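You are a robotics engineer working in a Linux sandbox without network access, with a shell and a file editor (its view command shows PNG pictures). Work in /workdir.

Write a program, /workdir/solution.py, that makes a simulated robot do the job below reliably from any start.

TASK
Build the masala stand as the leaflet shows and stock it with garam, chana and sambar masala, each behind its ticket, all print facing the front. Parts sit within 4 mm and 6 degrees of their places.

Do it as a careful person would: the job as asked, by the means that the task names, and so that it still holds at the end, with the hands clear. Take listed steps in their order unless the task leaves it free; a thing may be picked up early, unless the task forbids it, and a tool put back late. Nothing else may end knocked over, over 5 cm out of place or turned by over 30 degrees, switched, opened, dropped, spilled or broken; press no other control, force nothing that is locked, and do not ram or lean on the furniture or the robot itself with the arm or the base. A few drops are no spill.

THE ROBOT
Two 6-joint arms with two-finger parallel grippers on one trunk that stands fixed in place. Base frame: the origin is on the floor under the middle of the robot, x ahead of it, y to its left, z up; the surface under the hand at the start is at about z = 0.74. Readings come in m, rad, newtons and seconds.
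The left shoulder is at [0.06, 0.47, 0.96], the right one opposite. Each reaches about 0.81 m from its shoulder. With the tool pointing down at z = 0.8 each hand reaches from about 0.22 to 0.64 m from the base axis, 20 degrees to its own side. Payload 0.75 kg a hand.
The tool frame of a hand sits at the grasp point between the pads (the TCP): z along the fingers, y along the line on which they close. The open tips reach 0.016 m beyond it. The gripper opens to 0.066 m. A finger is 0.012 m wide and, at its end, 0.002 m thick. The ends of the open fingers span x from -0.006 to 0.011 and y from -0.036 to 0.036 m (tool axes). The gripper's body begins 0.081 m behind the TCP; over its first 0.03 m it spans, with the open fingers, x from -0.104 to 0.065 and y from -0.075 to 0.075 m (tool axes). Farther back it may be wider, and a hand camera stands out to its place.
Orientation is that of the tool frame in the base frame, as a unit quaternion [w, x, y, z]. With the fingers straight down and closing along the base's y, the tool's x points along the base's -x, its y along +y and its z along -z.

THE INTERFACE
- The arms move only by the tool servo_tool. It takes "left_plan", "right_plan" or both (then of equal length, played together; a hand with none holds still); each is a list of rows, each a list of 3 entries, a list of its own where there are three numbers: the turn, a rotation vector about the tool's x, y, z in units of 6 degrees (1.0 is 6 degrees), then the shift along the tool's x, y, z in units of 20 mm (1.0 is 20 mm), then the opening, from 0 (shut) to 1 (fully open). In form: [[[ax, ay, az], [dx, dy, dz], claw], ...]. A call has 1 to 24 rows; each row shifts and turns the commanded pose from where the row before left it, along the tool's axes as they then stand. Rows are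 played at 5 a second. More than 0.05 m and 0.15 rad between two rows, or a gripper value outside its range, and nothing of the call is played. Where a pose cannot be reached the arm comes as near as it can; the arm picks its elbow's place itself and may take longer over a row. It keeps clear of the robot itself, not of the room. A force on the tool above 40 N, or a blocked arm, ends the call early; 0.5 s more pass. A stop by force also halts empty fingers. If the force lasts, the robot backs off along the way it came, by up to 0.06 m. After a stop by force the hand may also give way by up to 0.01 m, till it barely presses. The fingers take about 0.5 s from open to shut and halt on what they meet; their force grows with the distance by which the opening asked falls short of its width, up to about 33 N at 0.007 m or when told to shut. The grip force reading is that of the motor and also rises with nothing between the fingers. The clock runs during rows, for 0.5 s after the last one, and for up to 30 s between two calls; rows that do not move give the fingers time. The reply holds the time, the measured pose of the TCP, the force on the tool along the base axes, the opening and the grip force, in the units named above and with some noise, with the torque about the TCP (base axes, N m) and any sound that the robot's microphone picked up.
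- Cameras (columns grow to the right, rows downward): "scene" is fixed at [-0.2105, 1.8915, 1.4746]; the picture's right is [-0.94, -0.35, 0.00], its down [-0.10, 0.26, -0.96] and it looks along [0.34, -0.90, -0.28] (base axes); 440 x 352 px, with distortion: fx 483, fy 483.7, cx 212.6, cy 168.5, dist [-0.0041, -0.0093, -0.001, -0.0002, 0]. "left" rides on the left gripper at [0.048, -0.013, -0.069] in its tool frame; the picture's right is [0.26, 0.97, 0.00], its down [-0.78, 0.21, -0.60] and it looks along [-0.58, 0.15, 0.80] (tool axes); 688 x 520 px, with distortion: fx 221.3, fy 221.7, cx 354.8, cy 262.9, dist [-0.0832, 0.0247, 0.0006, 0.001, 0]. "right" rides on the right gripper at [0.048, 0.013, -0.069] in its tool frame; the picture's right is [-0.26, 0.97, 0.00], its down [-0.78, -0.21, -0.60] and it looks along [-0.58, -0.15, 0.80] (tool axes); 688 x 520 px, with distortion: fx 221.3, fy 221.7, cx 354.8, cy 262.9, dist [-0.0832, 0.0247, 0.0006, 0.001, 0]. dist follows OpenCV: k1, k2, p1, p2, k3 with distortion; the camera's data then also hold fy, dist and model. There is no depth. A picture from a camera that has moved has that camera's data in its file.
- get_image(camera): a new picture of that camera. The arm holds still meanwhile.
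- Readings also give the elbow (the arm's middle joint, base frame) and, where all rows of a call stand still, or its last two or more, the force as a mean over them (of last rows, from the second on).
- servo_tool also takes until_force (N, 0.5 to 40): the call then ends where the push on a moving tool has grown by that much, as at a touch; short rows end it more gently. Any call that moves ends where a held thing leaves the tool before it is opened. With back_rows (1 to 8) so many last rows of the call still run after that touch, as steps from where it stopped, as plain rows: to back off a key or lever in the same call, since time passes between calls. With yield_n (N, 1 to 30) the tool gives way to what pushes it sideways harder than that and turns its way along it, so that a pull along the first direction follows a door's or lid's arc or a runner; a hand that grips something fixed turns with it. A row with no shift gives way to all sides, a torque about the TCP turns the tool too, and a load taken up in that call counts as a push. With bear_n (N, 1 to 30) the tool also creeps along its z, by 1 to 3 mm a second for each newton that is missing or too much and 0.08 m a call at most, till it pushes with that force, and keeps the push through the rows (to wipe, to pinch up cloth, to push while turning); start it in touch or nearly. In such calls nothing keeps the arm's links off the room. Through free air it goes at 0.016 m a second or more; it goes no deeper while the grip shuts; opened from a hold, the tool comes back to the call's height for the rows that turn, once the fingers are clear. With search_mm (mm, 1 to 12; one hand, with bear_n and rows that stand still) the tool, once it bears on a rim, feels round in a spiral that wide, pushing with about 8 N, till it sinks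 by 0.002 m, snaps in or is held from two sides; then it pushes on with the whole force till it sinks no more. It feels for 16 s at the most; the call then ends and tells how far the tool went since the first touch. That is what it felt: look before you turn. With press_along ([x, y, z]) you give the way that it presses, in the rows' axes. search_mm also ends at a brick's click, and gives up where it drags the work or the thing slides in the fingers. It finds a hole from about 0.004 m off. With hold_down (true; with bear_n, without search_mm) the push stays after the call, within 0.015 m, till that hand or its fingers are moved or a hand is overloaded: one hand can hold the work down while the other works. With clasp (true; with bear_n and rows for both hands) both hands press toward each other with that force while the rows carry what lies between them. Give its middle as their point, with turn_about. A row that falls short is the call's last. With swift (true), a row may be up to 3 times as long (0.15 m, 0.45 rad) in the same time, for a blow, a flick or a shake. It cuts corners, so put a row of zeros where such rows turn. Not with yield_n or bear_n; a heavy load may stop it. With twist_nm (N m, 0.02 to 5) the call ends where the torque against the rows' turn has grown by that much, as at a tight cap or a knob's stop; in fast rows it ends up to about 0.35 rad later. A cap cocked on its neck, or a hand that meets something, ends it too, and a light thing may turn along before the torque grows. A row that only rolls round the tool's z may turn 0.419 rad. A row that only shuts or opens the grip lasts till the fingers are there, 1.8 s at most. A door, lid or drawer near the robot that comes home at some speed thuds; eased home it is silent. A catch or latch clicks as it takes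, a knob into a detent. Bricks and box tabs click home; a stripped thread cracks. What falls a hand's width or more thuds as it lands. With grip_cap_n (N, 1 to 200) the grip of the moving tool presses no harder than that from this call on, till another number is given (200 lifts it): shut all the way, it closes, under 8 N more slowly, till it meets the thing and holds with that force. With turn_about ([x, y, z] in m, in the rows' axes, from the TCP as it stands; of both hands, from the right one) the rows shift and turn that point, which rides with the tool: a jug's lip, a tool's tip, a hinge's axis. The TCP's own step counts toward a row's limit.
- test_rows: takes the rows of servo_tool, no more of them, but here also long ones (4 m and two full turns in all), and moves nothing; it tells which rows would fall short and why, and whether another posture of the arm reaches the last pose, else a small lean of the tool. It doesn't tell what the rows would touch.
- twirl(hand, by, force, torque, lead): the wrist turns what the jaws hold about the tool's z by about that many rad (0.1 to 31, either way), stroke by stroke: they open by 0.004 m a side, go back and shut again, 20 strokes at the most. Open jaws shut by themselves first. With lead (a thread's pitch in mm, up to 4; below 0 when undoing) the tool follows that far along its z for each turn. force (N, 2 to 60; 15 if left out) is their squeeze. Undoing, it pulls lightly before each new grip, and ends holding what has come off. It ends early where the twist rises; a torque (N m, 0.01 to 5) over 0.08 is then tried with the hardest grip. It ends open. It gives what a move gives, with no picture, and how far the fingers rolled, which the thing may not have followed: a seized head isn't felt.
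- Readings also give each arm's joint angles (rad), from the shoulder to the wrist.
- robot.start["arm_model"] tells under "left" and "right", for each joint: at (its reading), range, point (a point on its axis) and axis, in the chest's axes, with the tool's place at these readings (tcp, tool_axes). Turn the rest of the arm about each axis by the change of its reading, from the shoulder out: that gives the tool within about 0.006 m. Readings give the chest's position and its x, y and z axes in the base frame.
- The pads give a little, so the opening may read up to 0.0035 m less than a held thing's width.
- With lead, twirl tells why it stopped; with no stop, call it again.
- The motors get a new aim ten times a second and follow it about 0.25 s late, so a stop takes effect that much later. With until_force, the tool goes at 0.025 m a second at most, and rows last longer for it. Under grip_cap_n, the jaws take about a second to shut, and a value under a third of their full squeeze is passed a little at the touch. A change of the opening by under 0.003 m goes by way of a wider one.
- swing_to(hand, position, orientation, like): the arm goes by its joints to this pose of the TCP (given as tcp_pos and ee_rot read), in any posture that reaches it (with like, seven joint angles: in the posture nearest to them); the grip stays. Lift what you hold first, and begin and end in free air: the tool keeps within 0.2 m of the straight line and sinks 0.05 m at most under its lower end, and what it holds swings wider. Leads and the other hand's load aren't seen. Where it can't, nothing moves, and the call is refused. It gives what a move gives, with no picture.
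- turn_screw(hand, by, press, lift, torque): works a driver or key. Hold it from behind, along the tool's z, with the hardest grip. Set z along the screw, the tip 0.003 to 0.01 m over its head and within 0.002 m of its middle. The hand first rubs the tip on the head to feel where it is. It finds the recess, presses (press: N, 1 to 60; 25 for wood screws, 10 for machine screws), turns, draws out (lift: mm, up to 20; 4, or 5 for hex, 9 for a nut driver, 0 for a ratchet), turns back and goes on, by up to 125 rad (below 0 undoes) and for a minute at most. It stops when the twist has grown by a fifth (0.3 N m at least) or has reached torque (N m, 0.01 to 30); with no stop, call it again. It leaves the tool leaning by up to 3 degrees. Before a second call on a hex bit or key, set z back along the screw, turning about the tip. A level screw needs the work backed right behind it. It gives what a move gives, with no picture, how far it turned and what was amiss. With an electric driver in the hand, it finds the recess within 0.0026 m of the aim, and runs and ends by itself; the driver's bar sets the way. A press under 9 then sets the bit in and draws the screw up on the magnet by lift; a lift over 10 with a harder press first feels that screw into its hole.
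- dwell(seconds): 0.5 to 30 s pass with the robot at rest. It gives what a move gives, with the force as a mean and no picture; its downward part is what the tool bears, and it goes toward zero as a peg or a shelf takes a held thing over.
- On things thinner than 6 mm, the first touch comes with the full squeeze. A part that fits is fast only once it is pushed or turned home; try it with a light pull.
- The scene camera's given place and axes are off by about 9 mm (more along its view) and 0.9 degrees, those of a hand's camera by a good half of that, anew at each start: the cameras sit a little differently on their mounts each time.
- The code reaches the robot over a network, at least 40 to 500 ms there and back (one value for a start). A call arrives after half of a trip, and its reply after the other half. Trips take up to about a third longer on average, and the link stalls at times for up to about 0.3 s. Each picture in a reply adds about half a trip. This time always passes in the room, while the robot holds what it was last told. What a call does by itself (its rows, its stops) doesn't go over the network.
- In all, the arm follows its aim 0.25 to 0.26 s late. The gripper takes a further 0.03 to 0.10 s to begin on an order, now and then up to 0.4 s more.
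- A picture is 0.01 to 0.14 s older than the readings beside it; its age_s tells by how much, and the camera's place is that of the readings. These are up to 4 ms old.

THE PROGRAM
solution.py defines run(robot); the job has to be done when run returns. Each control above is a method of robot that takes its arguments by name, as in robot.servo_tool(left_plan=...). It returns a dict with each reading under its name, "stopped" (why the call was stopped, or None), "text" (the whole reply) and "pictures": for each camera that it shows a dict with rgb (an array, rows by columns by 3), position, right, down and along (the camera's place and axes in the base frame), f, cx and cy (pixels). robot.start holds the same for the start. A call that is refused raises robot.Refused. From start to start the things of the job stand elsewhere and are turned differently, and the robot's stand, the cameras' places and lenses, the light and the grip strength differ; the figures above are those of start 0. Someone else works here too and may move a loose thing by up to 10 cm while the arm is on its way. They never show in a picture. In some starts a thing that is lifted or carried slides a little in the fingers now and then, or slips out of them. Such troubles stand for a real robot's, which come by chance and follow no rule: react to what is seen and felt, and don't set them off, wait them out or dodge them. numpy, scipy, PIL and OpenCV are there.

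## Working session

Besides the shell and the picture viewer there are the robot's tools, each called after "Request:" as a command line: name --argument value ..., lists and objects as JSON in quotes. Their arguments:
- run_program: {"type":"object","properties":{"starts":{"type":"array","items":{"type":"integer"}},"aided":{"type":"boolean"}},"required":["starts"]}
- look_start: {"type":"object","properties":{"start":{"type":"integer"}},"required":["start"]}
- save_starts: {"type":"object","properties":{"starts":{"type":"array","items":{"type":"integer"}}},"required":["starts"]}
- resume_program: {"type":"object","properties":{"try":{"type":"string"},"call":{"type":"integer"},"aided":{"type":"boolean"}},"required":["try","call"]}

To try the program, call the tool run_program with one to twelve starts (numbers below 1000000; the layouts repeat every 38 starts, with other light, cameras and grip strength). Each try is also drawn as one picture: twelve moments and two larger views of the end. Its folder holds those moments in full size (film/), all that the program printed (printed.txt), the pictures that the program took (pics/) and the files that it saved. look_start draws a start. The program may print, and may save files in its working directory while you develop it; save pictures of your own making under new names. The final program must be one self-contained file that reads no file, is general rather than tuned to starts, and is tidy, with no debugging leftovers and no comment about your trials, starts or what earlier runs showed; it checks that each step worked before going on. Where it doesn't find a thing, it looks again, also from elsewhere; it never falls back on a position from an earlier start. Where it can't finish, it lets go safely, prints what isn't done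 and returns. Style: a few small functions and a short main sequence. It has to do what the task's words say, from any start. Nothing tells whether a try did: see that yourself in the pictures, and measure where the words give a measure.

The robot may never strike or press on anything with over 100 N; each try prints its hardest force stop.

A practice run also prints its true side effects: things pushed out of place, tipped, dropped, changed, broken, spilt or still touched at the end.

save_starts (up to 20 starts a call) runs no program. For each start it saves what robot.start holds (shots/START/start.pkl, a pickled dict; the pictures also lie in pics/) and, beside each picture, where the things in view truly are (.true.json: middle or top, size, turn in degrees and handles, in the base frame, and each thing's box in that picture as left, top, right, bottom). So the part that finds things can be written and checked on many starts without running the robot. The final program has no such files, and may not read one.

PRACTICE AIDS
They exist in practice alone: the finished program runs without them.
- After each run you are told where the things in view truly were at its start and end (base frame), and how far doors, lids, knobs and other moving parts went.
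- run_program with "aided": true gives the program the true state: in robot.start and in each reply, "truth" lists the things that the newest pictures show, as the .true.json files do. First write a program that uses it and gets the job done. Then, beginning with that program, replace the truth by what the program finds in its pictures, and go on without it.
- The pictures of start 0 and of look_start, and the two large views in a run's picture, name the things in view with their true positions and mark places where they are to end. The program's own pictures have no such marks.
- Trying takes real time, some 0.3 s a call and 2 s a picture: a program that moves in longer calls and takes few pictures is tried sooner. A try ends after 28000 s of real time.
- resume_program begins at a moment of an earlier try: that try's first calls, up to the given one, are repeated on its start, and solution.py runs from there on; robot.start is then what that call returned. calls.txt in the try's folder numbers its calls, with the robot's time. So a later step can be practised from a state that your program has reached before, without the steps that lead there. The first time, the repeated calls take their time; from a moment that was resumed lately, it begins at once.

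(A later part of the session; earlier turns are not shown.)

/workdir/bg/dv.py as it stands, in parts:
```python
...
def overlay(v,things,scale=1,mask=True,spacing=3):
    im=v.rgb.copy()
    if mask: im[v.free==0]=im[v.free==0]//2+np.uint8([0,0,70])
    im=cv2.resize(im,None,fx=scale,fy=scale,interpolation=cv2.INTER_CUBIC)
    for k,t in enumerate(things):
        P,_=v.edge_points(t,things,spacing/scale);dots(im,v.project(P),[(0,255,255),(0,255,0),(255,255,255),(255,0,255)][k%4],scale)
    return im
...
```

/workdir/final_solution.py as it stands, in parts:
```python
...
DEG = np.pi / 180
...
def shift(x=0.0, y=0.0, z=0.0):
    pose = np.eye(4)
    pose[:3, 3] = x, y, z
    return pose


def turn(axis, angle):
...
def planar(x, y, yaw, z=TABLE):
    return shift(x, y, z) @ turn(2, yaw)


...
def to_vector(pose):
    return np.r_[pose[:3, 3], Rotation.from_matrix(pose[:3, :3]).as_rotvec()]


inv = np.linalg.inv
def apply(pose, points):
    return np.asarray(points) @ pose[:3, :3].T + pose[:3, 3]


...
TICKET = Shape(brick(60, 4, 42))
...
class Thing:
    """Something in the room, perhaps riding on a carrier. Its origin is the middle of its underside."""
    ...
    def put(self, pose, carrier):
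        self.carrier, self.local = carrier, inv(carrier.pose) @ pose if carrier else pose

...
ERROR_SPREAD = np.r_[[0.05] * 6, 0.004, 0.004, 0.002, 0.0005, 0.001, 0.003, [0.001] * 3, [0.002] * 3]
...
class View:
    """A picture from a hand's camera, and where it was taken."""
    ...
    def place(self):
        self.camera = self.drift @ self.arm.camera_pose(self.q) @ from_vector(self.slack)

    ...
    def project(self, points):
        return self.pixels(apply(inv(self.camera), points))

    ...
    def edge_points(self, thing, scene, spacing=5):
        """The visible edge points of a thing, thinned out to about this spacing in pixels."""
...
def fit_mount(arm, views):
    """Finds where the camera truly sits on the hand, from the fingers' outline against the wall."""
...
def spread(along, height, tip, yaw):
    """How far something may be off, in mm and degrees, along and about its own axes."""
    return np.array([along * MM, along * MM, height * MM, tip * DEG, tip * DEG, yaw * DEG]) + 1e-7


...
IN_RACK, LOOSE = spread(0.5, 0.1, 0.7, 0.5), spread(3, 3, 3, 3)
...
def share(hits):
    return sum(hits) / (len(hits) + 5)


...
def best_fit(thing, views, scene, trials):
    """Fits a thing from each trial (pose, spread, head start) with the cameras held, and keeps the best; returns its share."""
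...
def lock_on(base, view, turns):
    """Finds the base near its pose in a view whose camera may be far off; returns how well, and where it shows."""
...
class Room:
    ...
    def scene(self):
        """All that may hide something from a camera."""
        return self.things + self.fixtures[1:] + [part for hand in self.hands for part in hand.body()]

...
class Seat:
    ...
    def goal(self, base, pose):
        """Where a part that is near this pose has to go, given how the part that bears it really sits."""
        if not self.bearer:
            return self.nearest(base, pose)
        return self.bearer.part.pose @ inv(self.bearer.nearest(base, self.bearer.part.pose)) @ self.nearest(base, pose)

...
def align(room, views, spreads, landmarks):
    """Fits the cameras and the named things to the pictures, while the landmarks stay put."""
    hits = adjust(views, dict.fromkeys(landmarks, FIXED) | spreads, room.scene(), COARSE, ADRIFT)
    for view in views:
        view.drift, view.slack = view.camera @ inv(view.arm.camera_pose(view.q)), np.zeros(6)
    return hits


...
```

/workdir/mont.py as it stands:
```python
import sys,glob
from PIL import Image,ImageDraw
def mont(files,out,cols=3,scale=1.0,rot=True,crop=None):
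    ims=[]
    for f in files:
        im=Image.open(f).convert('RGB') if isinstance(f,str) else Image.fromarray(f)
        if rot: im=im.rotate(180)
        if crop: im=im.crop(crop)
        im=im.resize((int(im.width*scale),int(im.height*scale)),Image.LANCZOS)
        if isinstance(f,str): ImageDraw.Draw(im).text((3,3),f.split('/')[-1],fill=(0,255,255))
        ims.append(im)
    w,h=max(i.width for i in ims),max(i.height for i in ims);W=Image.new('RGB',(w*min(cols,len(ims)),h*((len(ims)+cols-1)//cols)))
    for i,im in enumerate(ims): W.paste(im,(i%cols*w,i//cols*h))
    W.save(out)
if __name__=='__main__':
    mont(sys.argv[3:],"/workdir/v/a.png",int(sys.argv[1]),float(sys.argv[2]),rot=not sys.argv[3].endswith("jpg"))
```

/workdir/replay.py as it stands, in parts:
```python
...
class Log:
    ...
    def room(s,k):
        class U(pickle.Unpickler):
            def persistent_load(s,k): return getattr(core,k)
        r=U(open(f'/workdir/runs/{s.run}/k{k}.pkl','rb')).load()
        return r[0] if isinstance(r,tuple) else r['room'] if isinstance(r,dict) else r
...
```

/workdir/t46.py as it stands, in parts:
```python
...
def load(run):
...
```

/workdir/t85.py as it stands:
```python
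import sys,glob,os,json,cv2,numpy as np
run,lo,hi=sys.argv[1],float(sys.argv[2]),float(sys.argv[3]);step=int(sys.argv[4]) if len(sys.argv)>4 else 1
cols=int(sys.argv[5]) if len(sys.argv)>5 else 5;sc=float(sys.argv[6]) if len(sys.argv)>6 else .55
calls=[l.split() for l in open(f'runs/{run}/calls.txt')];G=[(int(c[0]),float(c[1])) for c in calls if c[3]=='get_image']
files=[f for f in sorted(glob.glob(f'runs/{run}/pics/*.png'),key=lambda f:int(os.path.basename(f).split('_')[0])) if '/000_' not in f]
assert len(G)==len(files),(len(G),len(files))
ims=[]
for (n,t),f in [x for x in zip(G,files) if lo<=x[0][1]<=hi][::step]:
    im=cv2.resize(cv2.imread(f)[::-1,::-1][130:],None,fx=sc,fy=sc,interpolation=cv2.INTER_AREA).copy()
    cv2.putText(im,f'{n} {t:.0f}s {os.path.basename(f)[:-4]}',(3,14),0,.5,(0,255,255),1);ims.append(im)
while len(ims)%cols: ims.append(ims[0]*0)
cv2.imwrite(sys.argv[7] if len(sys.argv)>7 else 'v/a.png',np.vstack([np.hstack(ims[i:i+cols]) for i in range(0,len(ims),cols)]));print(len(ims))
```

View /workdir/v/a.png

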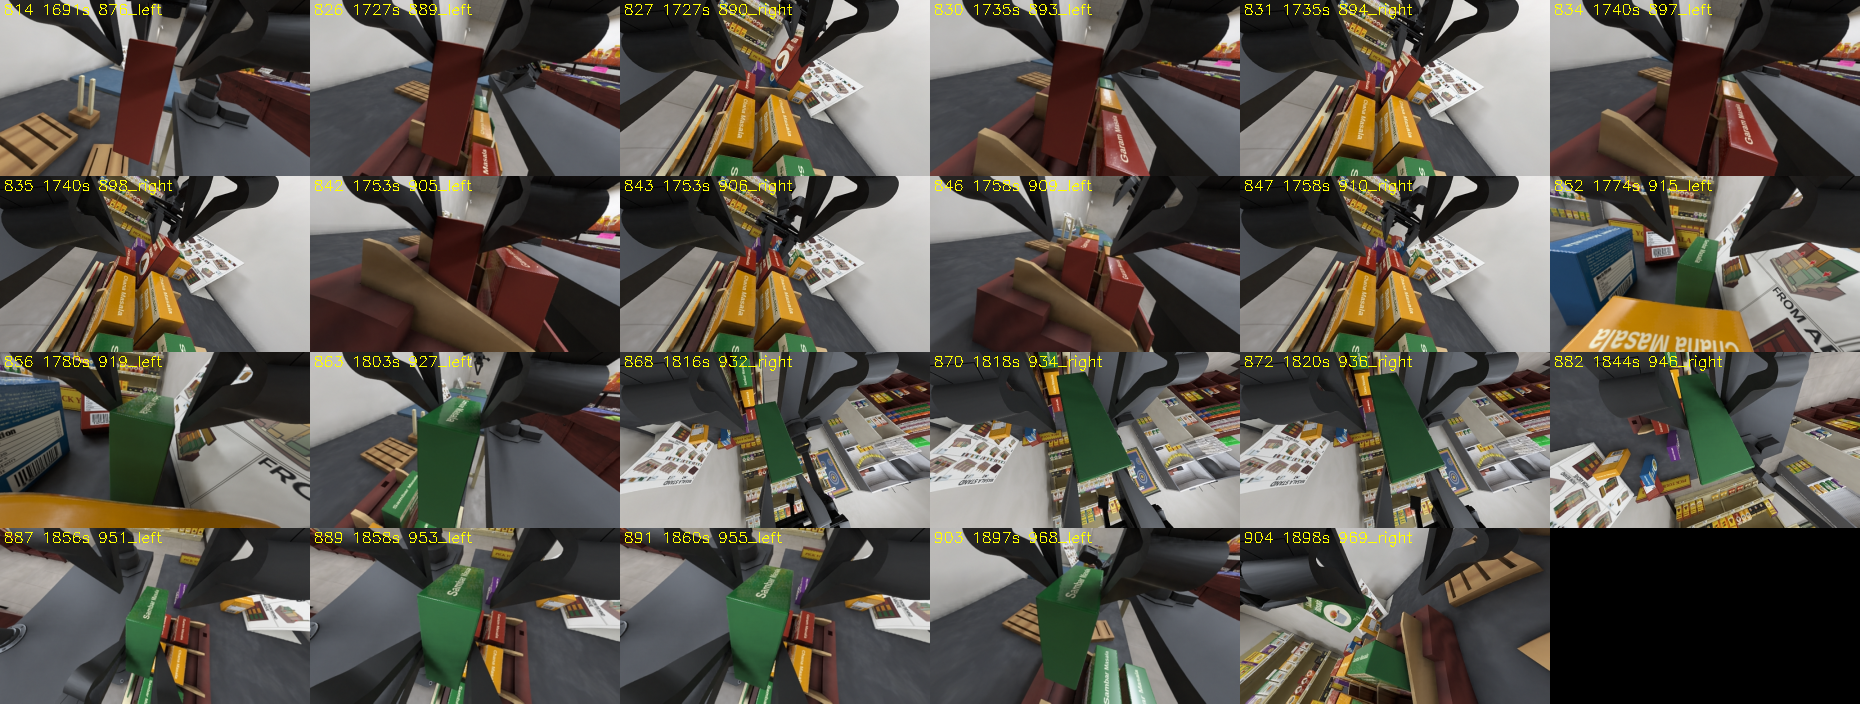

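View /workdir/v/b.png

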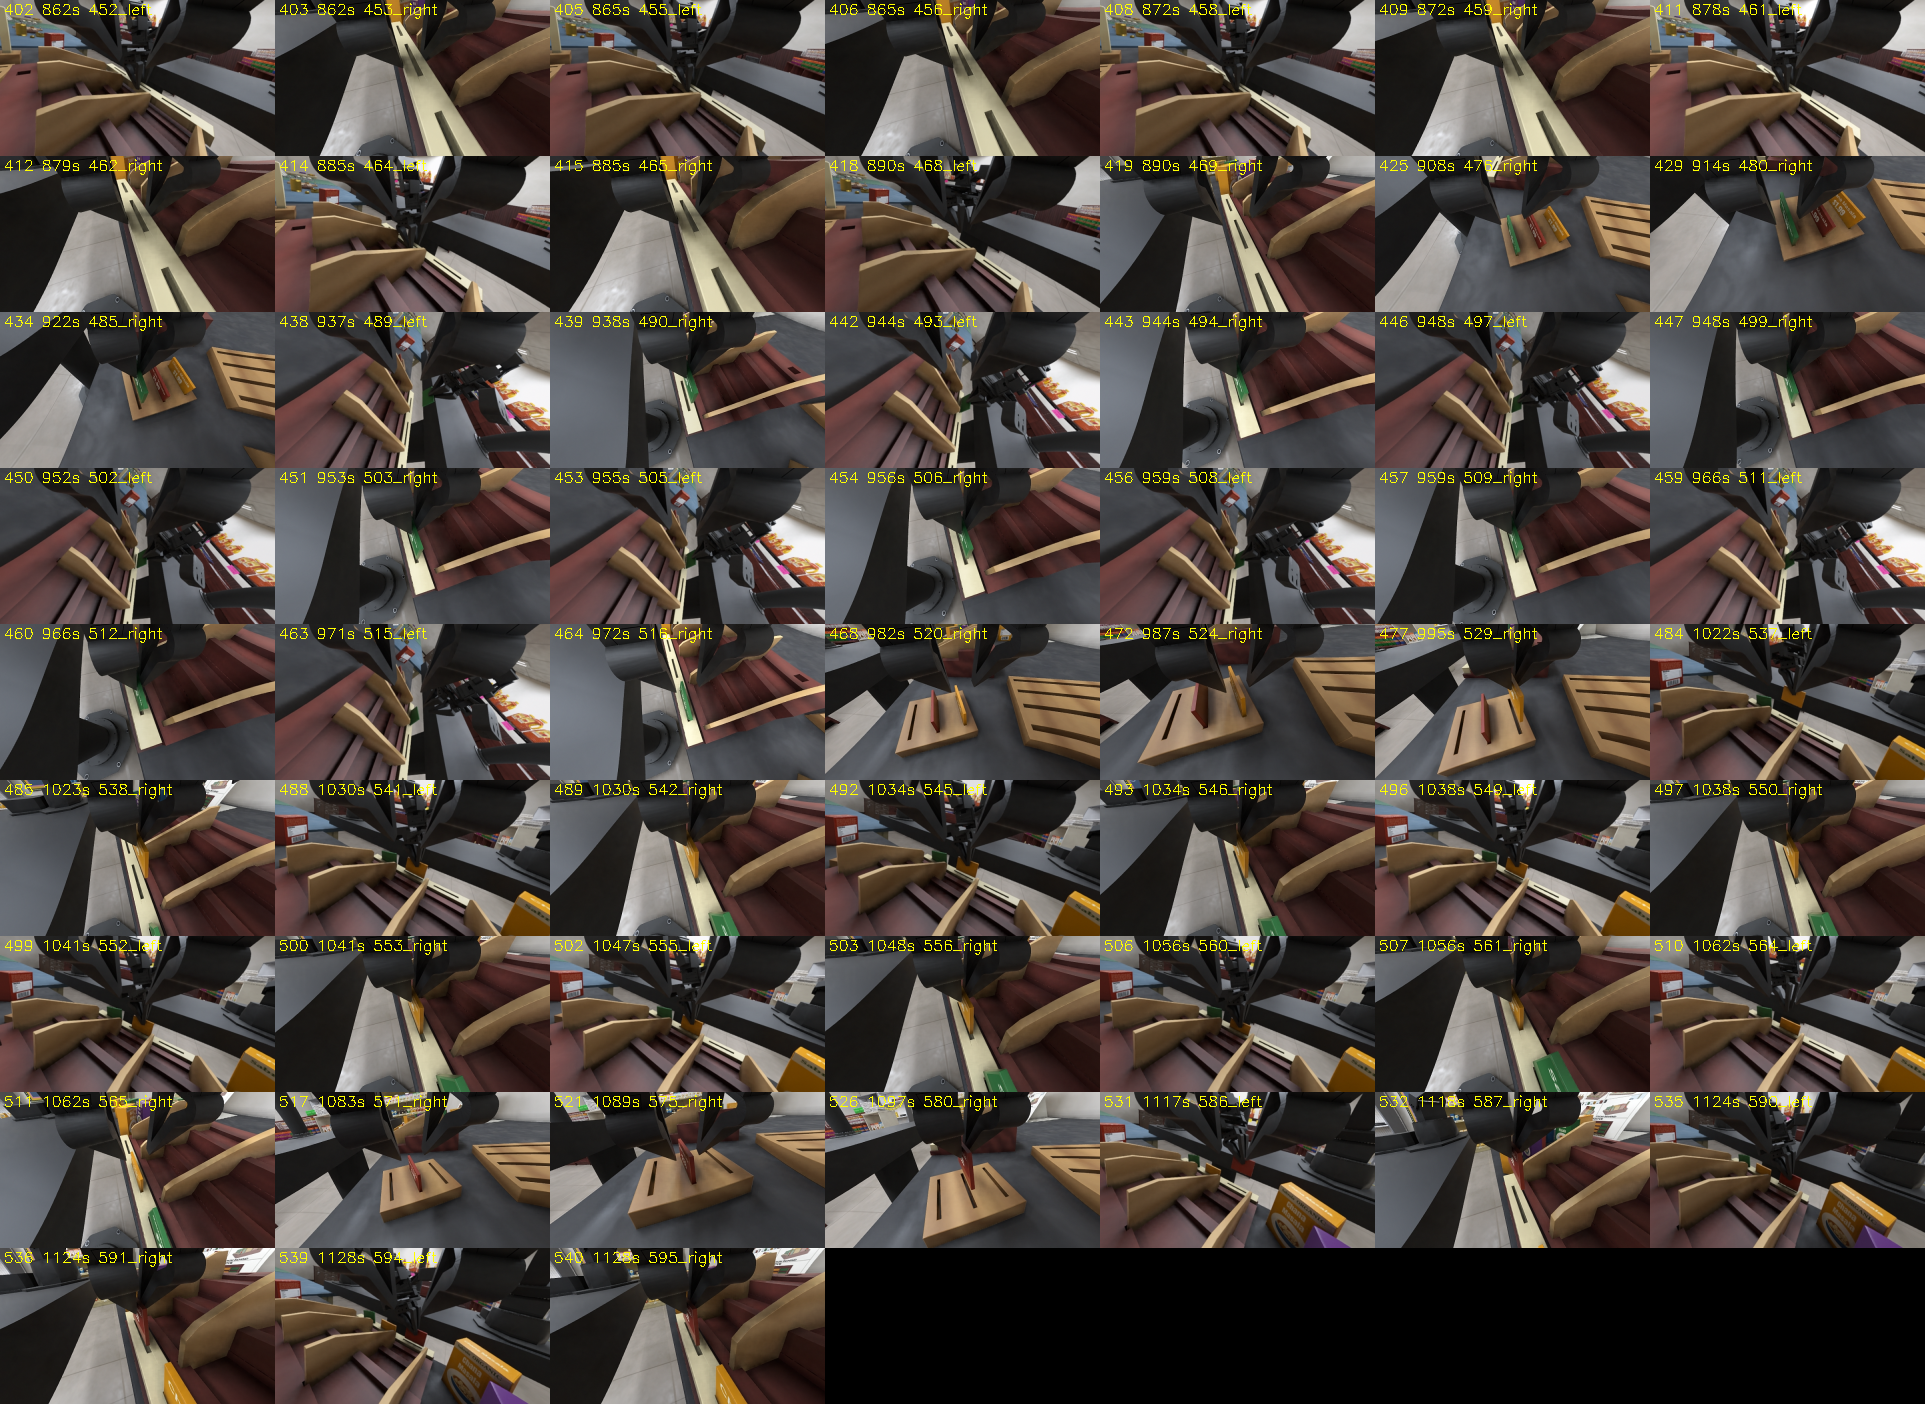

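```bash
cd /workdir/runs/038_start285/pics; python /workdir/mont.py 3 0.95 915_left.png 919_left.png 946_right.png 997_left.png 515_left.png 516_right.png 564_left.png 565_right.png 1137_right.png; sed -n '848,864p' ../calls.txt | tr '\n' ';'; python - <<'E'
import json,numpy as np
for f in ('910_right','909_left','915_left','919_left','927_left'):
    d=json.load(open(f+'.json'));print(f,d['position'],d['along'],d['down'])
E
```

```text
848 1759.9 s servo_tool;849 1765.5 s servo_tool;850 1771.1 s servo_tool;851 1774.0 s servo_tool;852 1774.3 s get_image;853 1776.4 s servo_tool;854 1777.7 s servo_tool;855 1779.5 s servo_tool;856 1779.7 s get_image;857 1781.7 s servo_tool;858 1783.4 s servo_tool;859 1789.4 s servo_tool;860 1792.8 s servo_tool;861 1798.5 s servo_tool;862 1803.1 s servo_tool;863 1803.3 s get_image;864 1805.1 s servo_tool;910_right [0.2784, -0.0077, 0.9895] [0.3188, 0.9101, -0.2648] [-0.4001, 0.3825, 0.8328]
909_left [0.3694, 0.3267, 0.9335] [0.1829, -0.9781, -0.0993] [0.1996, -0.062, 0.9779]
915_left [0.6422, 0.3618, 0.9114] [0.0434, 0.921, -0.3872] [-0.1255, 0.3895, 0.9124]
919_left [0.6487, 0.3915, 0.872] [0.0425, 0.9247, -0.3784] [-0.1297, 0.3807, 0.9155]
927_left [0.2645, 0.0927, 1.1333] [0.1506, -0.9387, -0.3102] [0.2143, -0.2753, 0.9372]
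```

View /workdir/v/a.png

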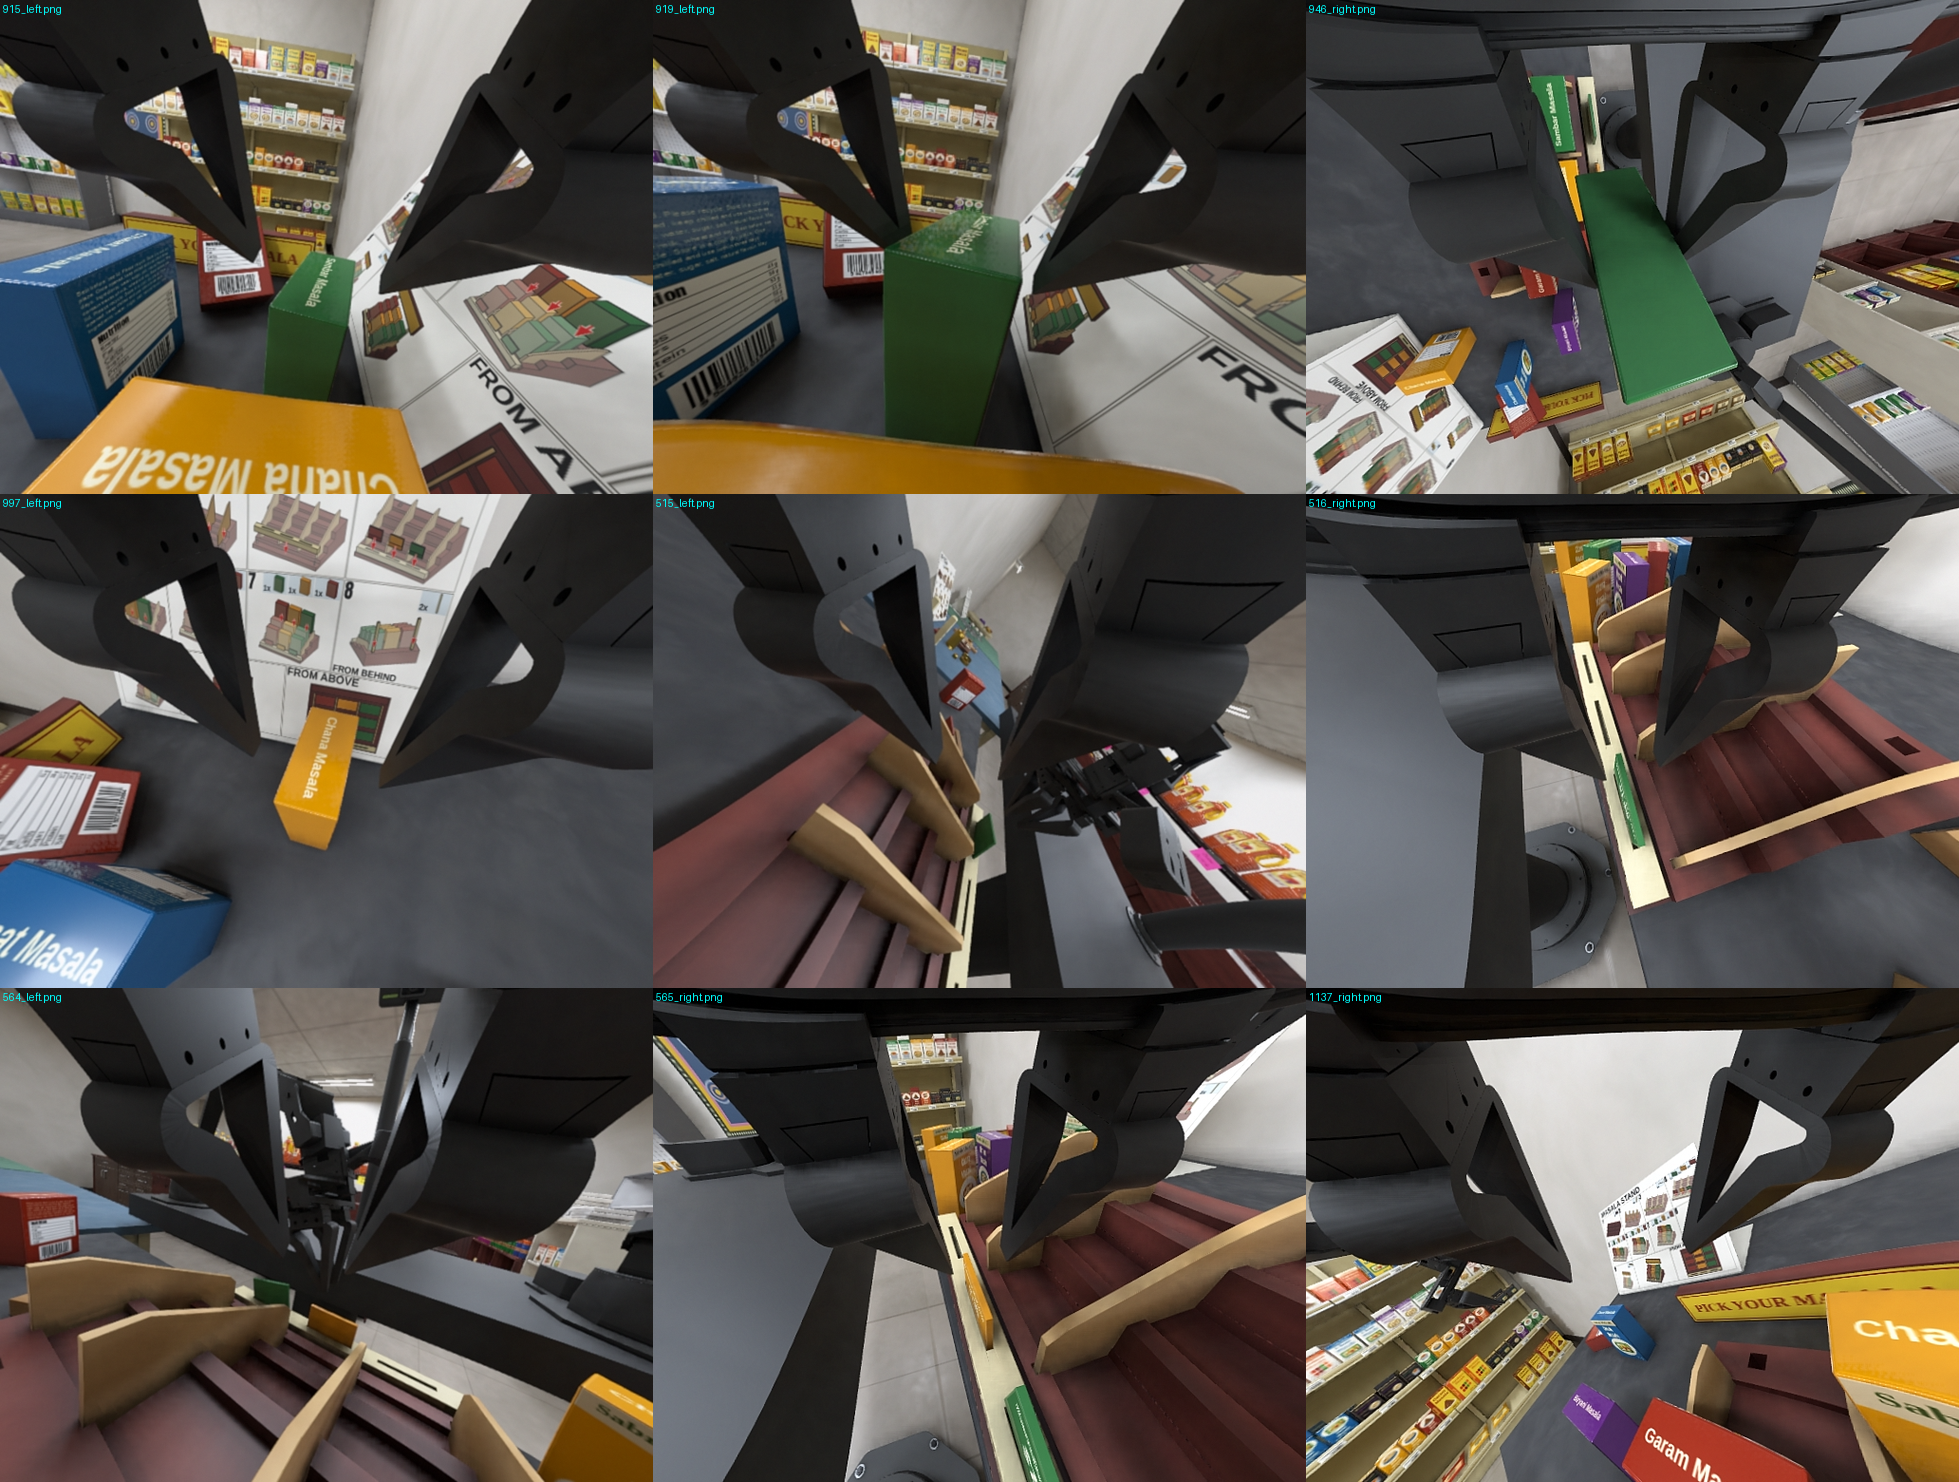

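```bash
cd /workdir; python t85.py 038_start285 1490 1692 1 7 .4 v/a.png; python - <<'E'
import json,glob,os
run='038_start285'
calls=[l.split() for l in open(f'runs/{run}/calls.txt')];G=[(int(c[0]),float(c[1])) for c in calls if c[3]=='get_image']
files=[f for f in sorted(glob.glob(f'runs/{run}/pics/*.json'),key=lambda f:int(os.path.basename(f).split('_')[0])) if '/000_' not in f]
for (n,t),f in zip(G,files):
    if 1490<t<1785 and 'left' in f:
        d=json.load(open(f))
        if d['position'][1]>.3: print(n,t,os.path.basename(f),d['position'],d['along'])
E
```

```text
28
727 1497.6 787_left.json [0.2883, 0.5307, 0.9652] [0.3238, 0.4745, -0.8185]
731 1502.9 791_left.json [0.2879, 0.5306, 0.9147] [0.3099, 0.5059, -0.805]
765 1580.0 826_left.json [0.5474, 0.5369, 0.9607] [0.3939, 0.408, -0.8237]
769 1585.2 830_left.json [0.5504, 0.5343, 0.9122] [0.3933, 0.434, -0.8105]
775 1595.1 836_left.json [0.5284, 0.5643, 1.0802] [0.526, 0.2217, -0.8211]
777 1599.1 838_left.json [0.496, 0.4912, 1.0938] [0.6466, 0.1818, -0.7409]
779 1603.0 840_left.json [0.4678, 0.6123, 1.0969] [0.5177, 0.2611, -0.8147]
781 1609.0 843_left.json [0.3, 0.5143, 1.0642] [0.7451, 0.505, -0.4355]
783 1614.2 845_left.json [0.4057, 0.5746, 1.0679] [0.6465, -0.4073, -0.645]
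846 1757.5 909_left.json [0.3694, 0.3267, 0.9335] [0.1829, -0.9781, -0.0993]
852 1774.3 915_left.json [0.6422, 0.3618, 0.9114] [0.0434, 0.921, -0.3872]
856 1779.7 919_left.json [0.6487, 0.3915, 0.872] [0.0425, 0.9247, -0.3784]
```

View /workdir/v/a.png

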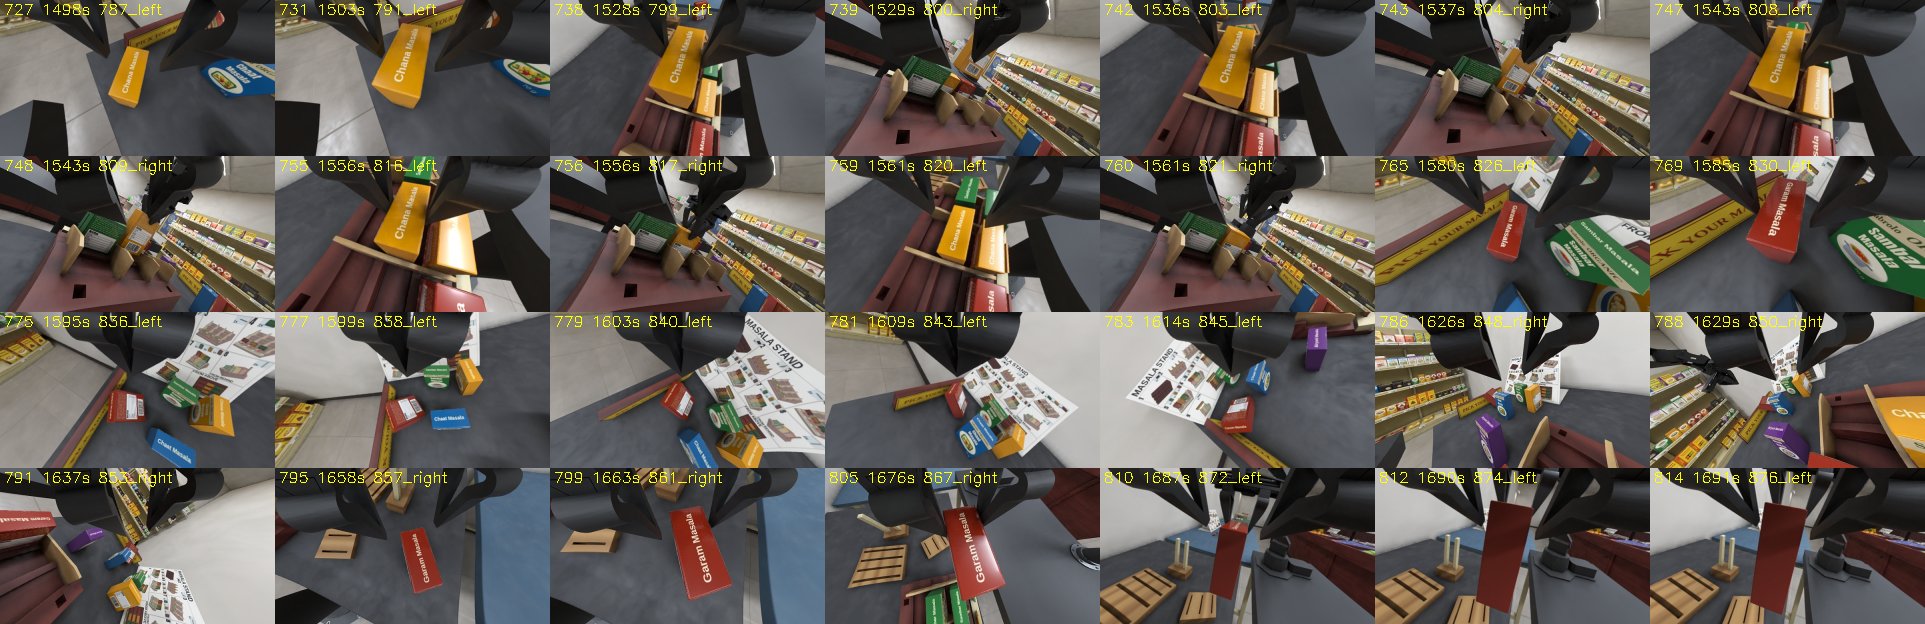

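```bash
cd /workdir; cat > pseudo.py <<'E'
"""views of a run without logs"""
from replay import *
class Pics:
    def __init__(s,run):
        calls=[l.split() for l in open(f'/workdir/runs/{run}/calls.txt')];G=[int(c[0]) for c in calls if c[3]=='get_image']
        files=[f for f in sorted(glob.glob(f'/workdir/runs/{run}/pics/*.json'),key=lambda f:int(os.path.basename(f).split('_')[0])) if '/000_' not in f]
        s.files=dict(zip(G,files));s.room=room=Log('036_start239').room(420)
        room.things=[room.base]
        for h in room.hands:
            h.errors=np.zeros(len(ERROR_SPREAD));h.drift=np.eye(4)
            ns=[n for n in G if h.name in s.files[n]][:2];views=[s.view(n,w) for n,w in zip(ns,(.066,.02))]
            h.mount,fit=fit_mount(h,views);h.white=np.float32(np.median(views[0].rgb[20:150].reshape(-1,3),0))
    def view(s,n,width):
        d=json.load(open(s.files[n]));d['rgb']=np.array(Image.open(s.files[n][:-4]+'png').convert('RGB'))
        h=s.room.hands['right' in s.files[n]];v=View(h,d,width);h.q,h.width,h.view=v.q,width,v;h.drift=np.eye(4);return v
    def lock(s,v,spread_=9):
        base=s.room.base;fit,shown=lock_on(base,v,np.arange(-spread_,spread_+1,3)*DEG)
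        v.drift=base.pose@inv(shown)@v.drift;v.place();v.arm.drift=v.drift;return fit
E
cat > t86.py <<'E'
from pseudo import *
import dv
P=Pics('038_start285');room=P.room;base=room.base;base.local=planar(.366,.084,-92*DEG)
for seat in room.steps[0]+room.steps[1]:
    seat.part=Thing(seat.name,seat.shape,seat.local,base);room.things.append(seat.part)
seat=room.steps[2][2];t=Thing(seat.name,TICKET,seat.local,base)
ims=[]
for ns,ws in(((463,464),(.066,.016)),((510,511),(.066,.016))):
    room.things=[x for x in room.things if x is not t]
    views=[P.view(n,w) for n,w in zip(ns,ws)];print([round(P.lock(v),2) for v in views])
    hits=align(room,views,{room.steps[1][0].part:spread(.5,0,0,.2)},room.things);print({k.name:round(share(v),2) for k,v in hits.items()})
    room.things.append(t);goal=seat.goal(base,base.pose@seat.local)
    for nm,pose,fr in [('goal',goal,spread(1.5,0,0,1)),('tip',goal,spread(1.5,0,3,1)),('loose',goal,LOOSE)]+[(f'cock{a}',goal@shift(z=.006)@turn(1,a*DEG),f) for a in(11.5,-11.5) for f in (spread(1.5,0,0,1),spread(1.5,1,2,1))]:
        f=best_fit(t,views,room.scene(),[(pose,fr,0)]);h=[len(v.edge_points(t,room.scene())[0]) for v in views]
        print(nm,round(f,2),h,devrun.fmt(to_vector(inv(goal)@t.pose)))
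    t.put(goal,base)
    for v in views:
        c=v.project(apply(goal,[(0,0,.02)]))[0].astype(int);im=dv.overlay(v,[t],1,False,3)
        ims.append(cv2.resize(im[max(c[1]-60,0):c[1]+60,max(c[0]-60,0):c[0]+60][::-1,::-1,::-1],(480,480),interpolation=cv2.INTER_CUBIC))
cv2.imwrite('v/a.png',np.hstack(ims))
E
time OMP_NUM_THREADS=1 python t86.py 2>&1 | head -40
```

```text
[np.float64(0.36), np.float64(0.79)]
{'base': np.float64(0.73), 'divider': np.float64(0.59), 'rail': np.float64(0.63)}
goal 0.36 [24, 50] -0.7 0.9 0.0 | -0.0 0.0 -0.7
tip 0.52 [23, 46] -0.9 0.5 -0.0 | -1.0 -0.5 -1.5
loose 0.58 [24, 42] -1.7 1.6 -0.8 | 0.2 -1.1 -2.1
cock11.5 0.48 [27, 53] -1.7 0.3 6.0 | 0.0 11.5 -0.3
cock11.5 0.45 [27, 44] -1.1 -0.3 5.8 | -0.8 10.7 -0.4
cock-11.5 0.32 [27, 41] 0.2 -0.1 6.0 | -0.1 -11.5 -1.3
cock-11.5 0.35 [26, 44] 0.7 -0.2 6.1 | -0.7 -9.2 -1.8
[np.float64(0.39), np.float64(0.47)]
{'base': np.float64(0.51), 'divider': np.float64(0.19), 'rail': np.float64(0.75)}
goal 0.22 [26, 27] 0.6 -0.0 0.0 | -0.0 0.0 -0.1
tip 0.25 [26, 26] 0.2 -0.3 0.0 | -0.3 1.5 -0.1
loose 0.26 [26, 26] 0.4 -0.1 3.0 | -0.5 1.6 1.9
cock11.5 0.47 [28, 24] -0.9 -0.2 6.0 | 0.0 11.5 -0.2
cock11.5 0.43 [28, 24] -0.8 -0.3 6.1 | -0.0 11.7 -0.1
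cock-11.5 0.25 [28, 36] -0.2 0.5 6.0 | -0.0 -11.5 -0.1
cock-11.5 0.34 [27, 37] -0.1 0.4 6.0 | -0.2 -11.6 -0.2
real	0m2.535s
user	0m2.348s
sys	0m0.123s
```

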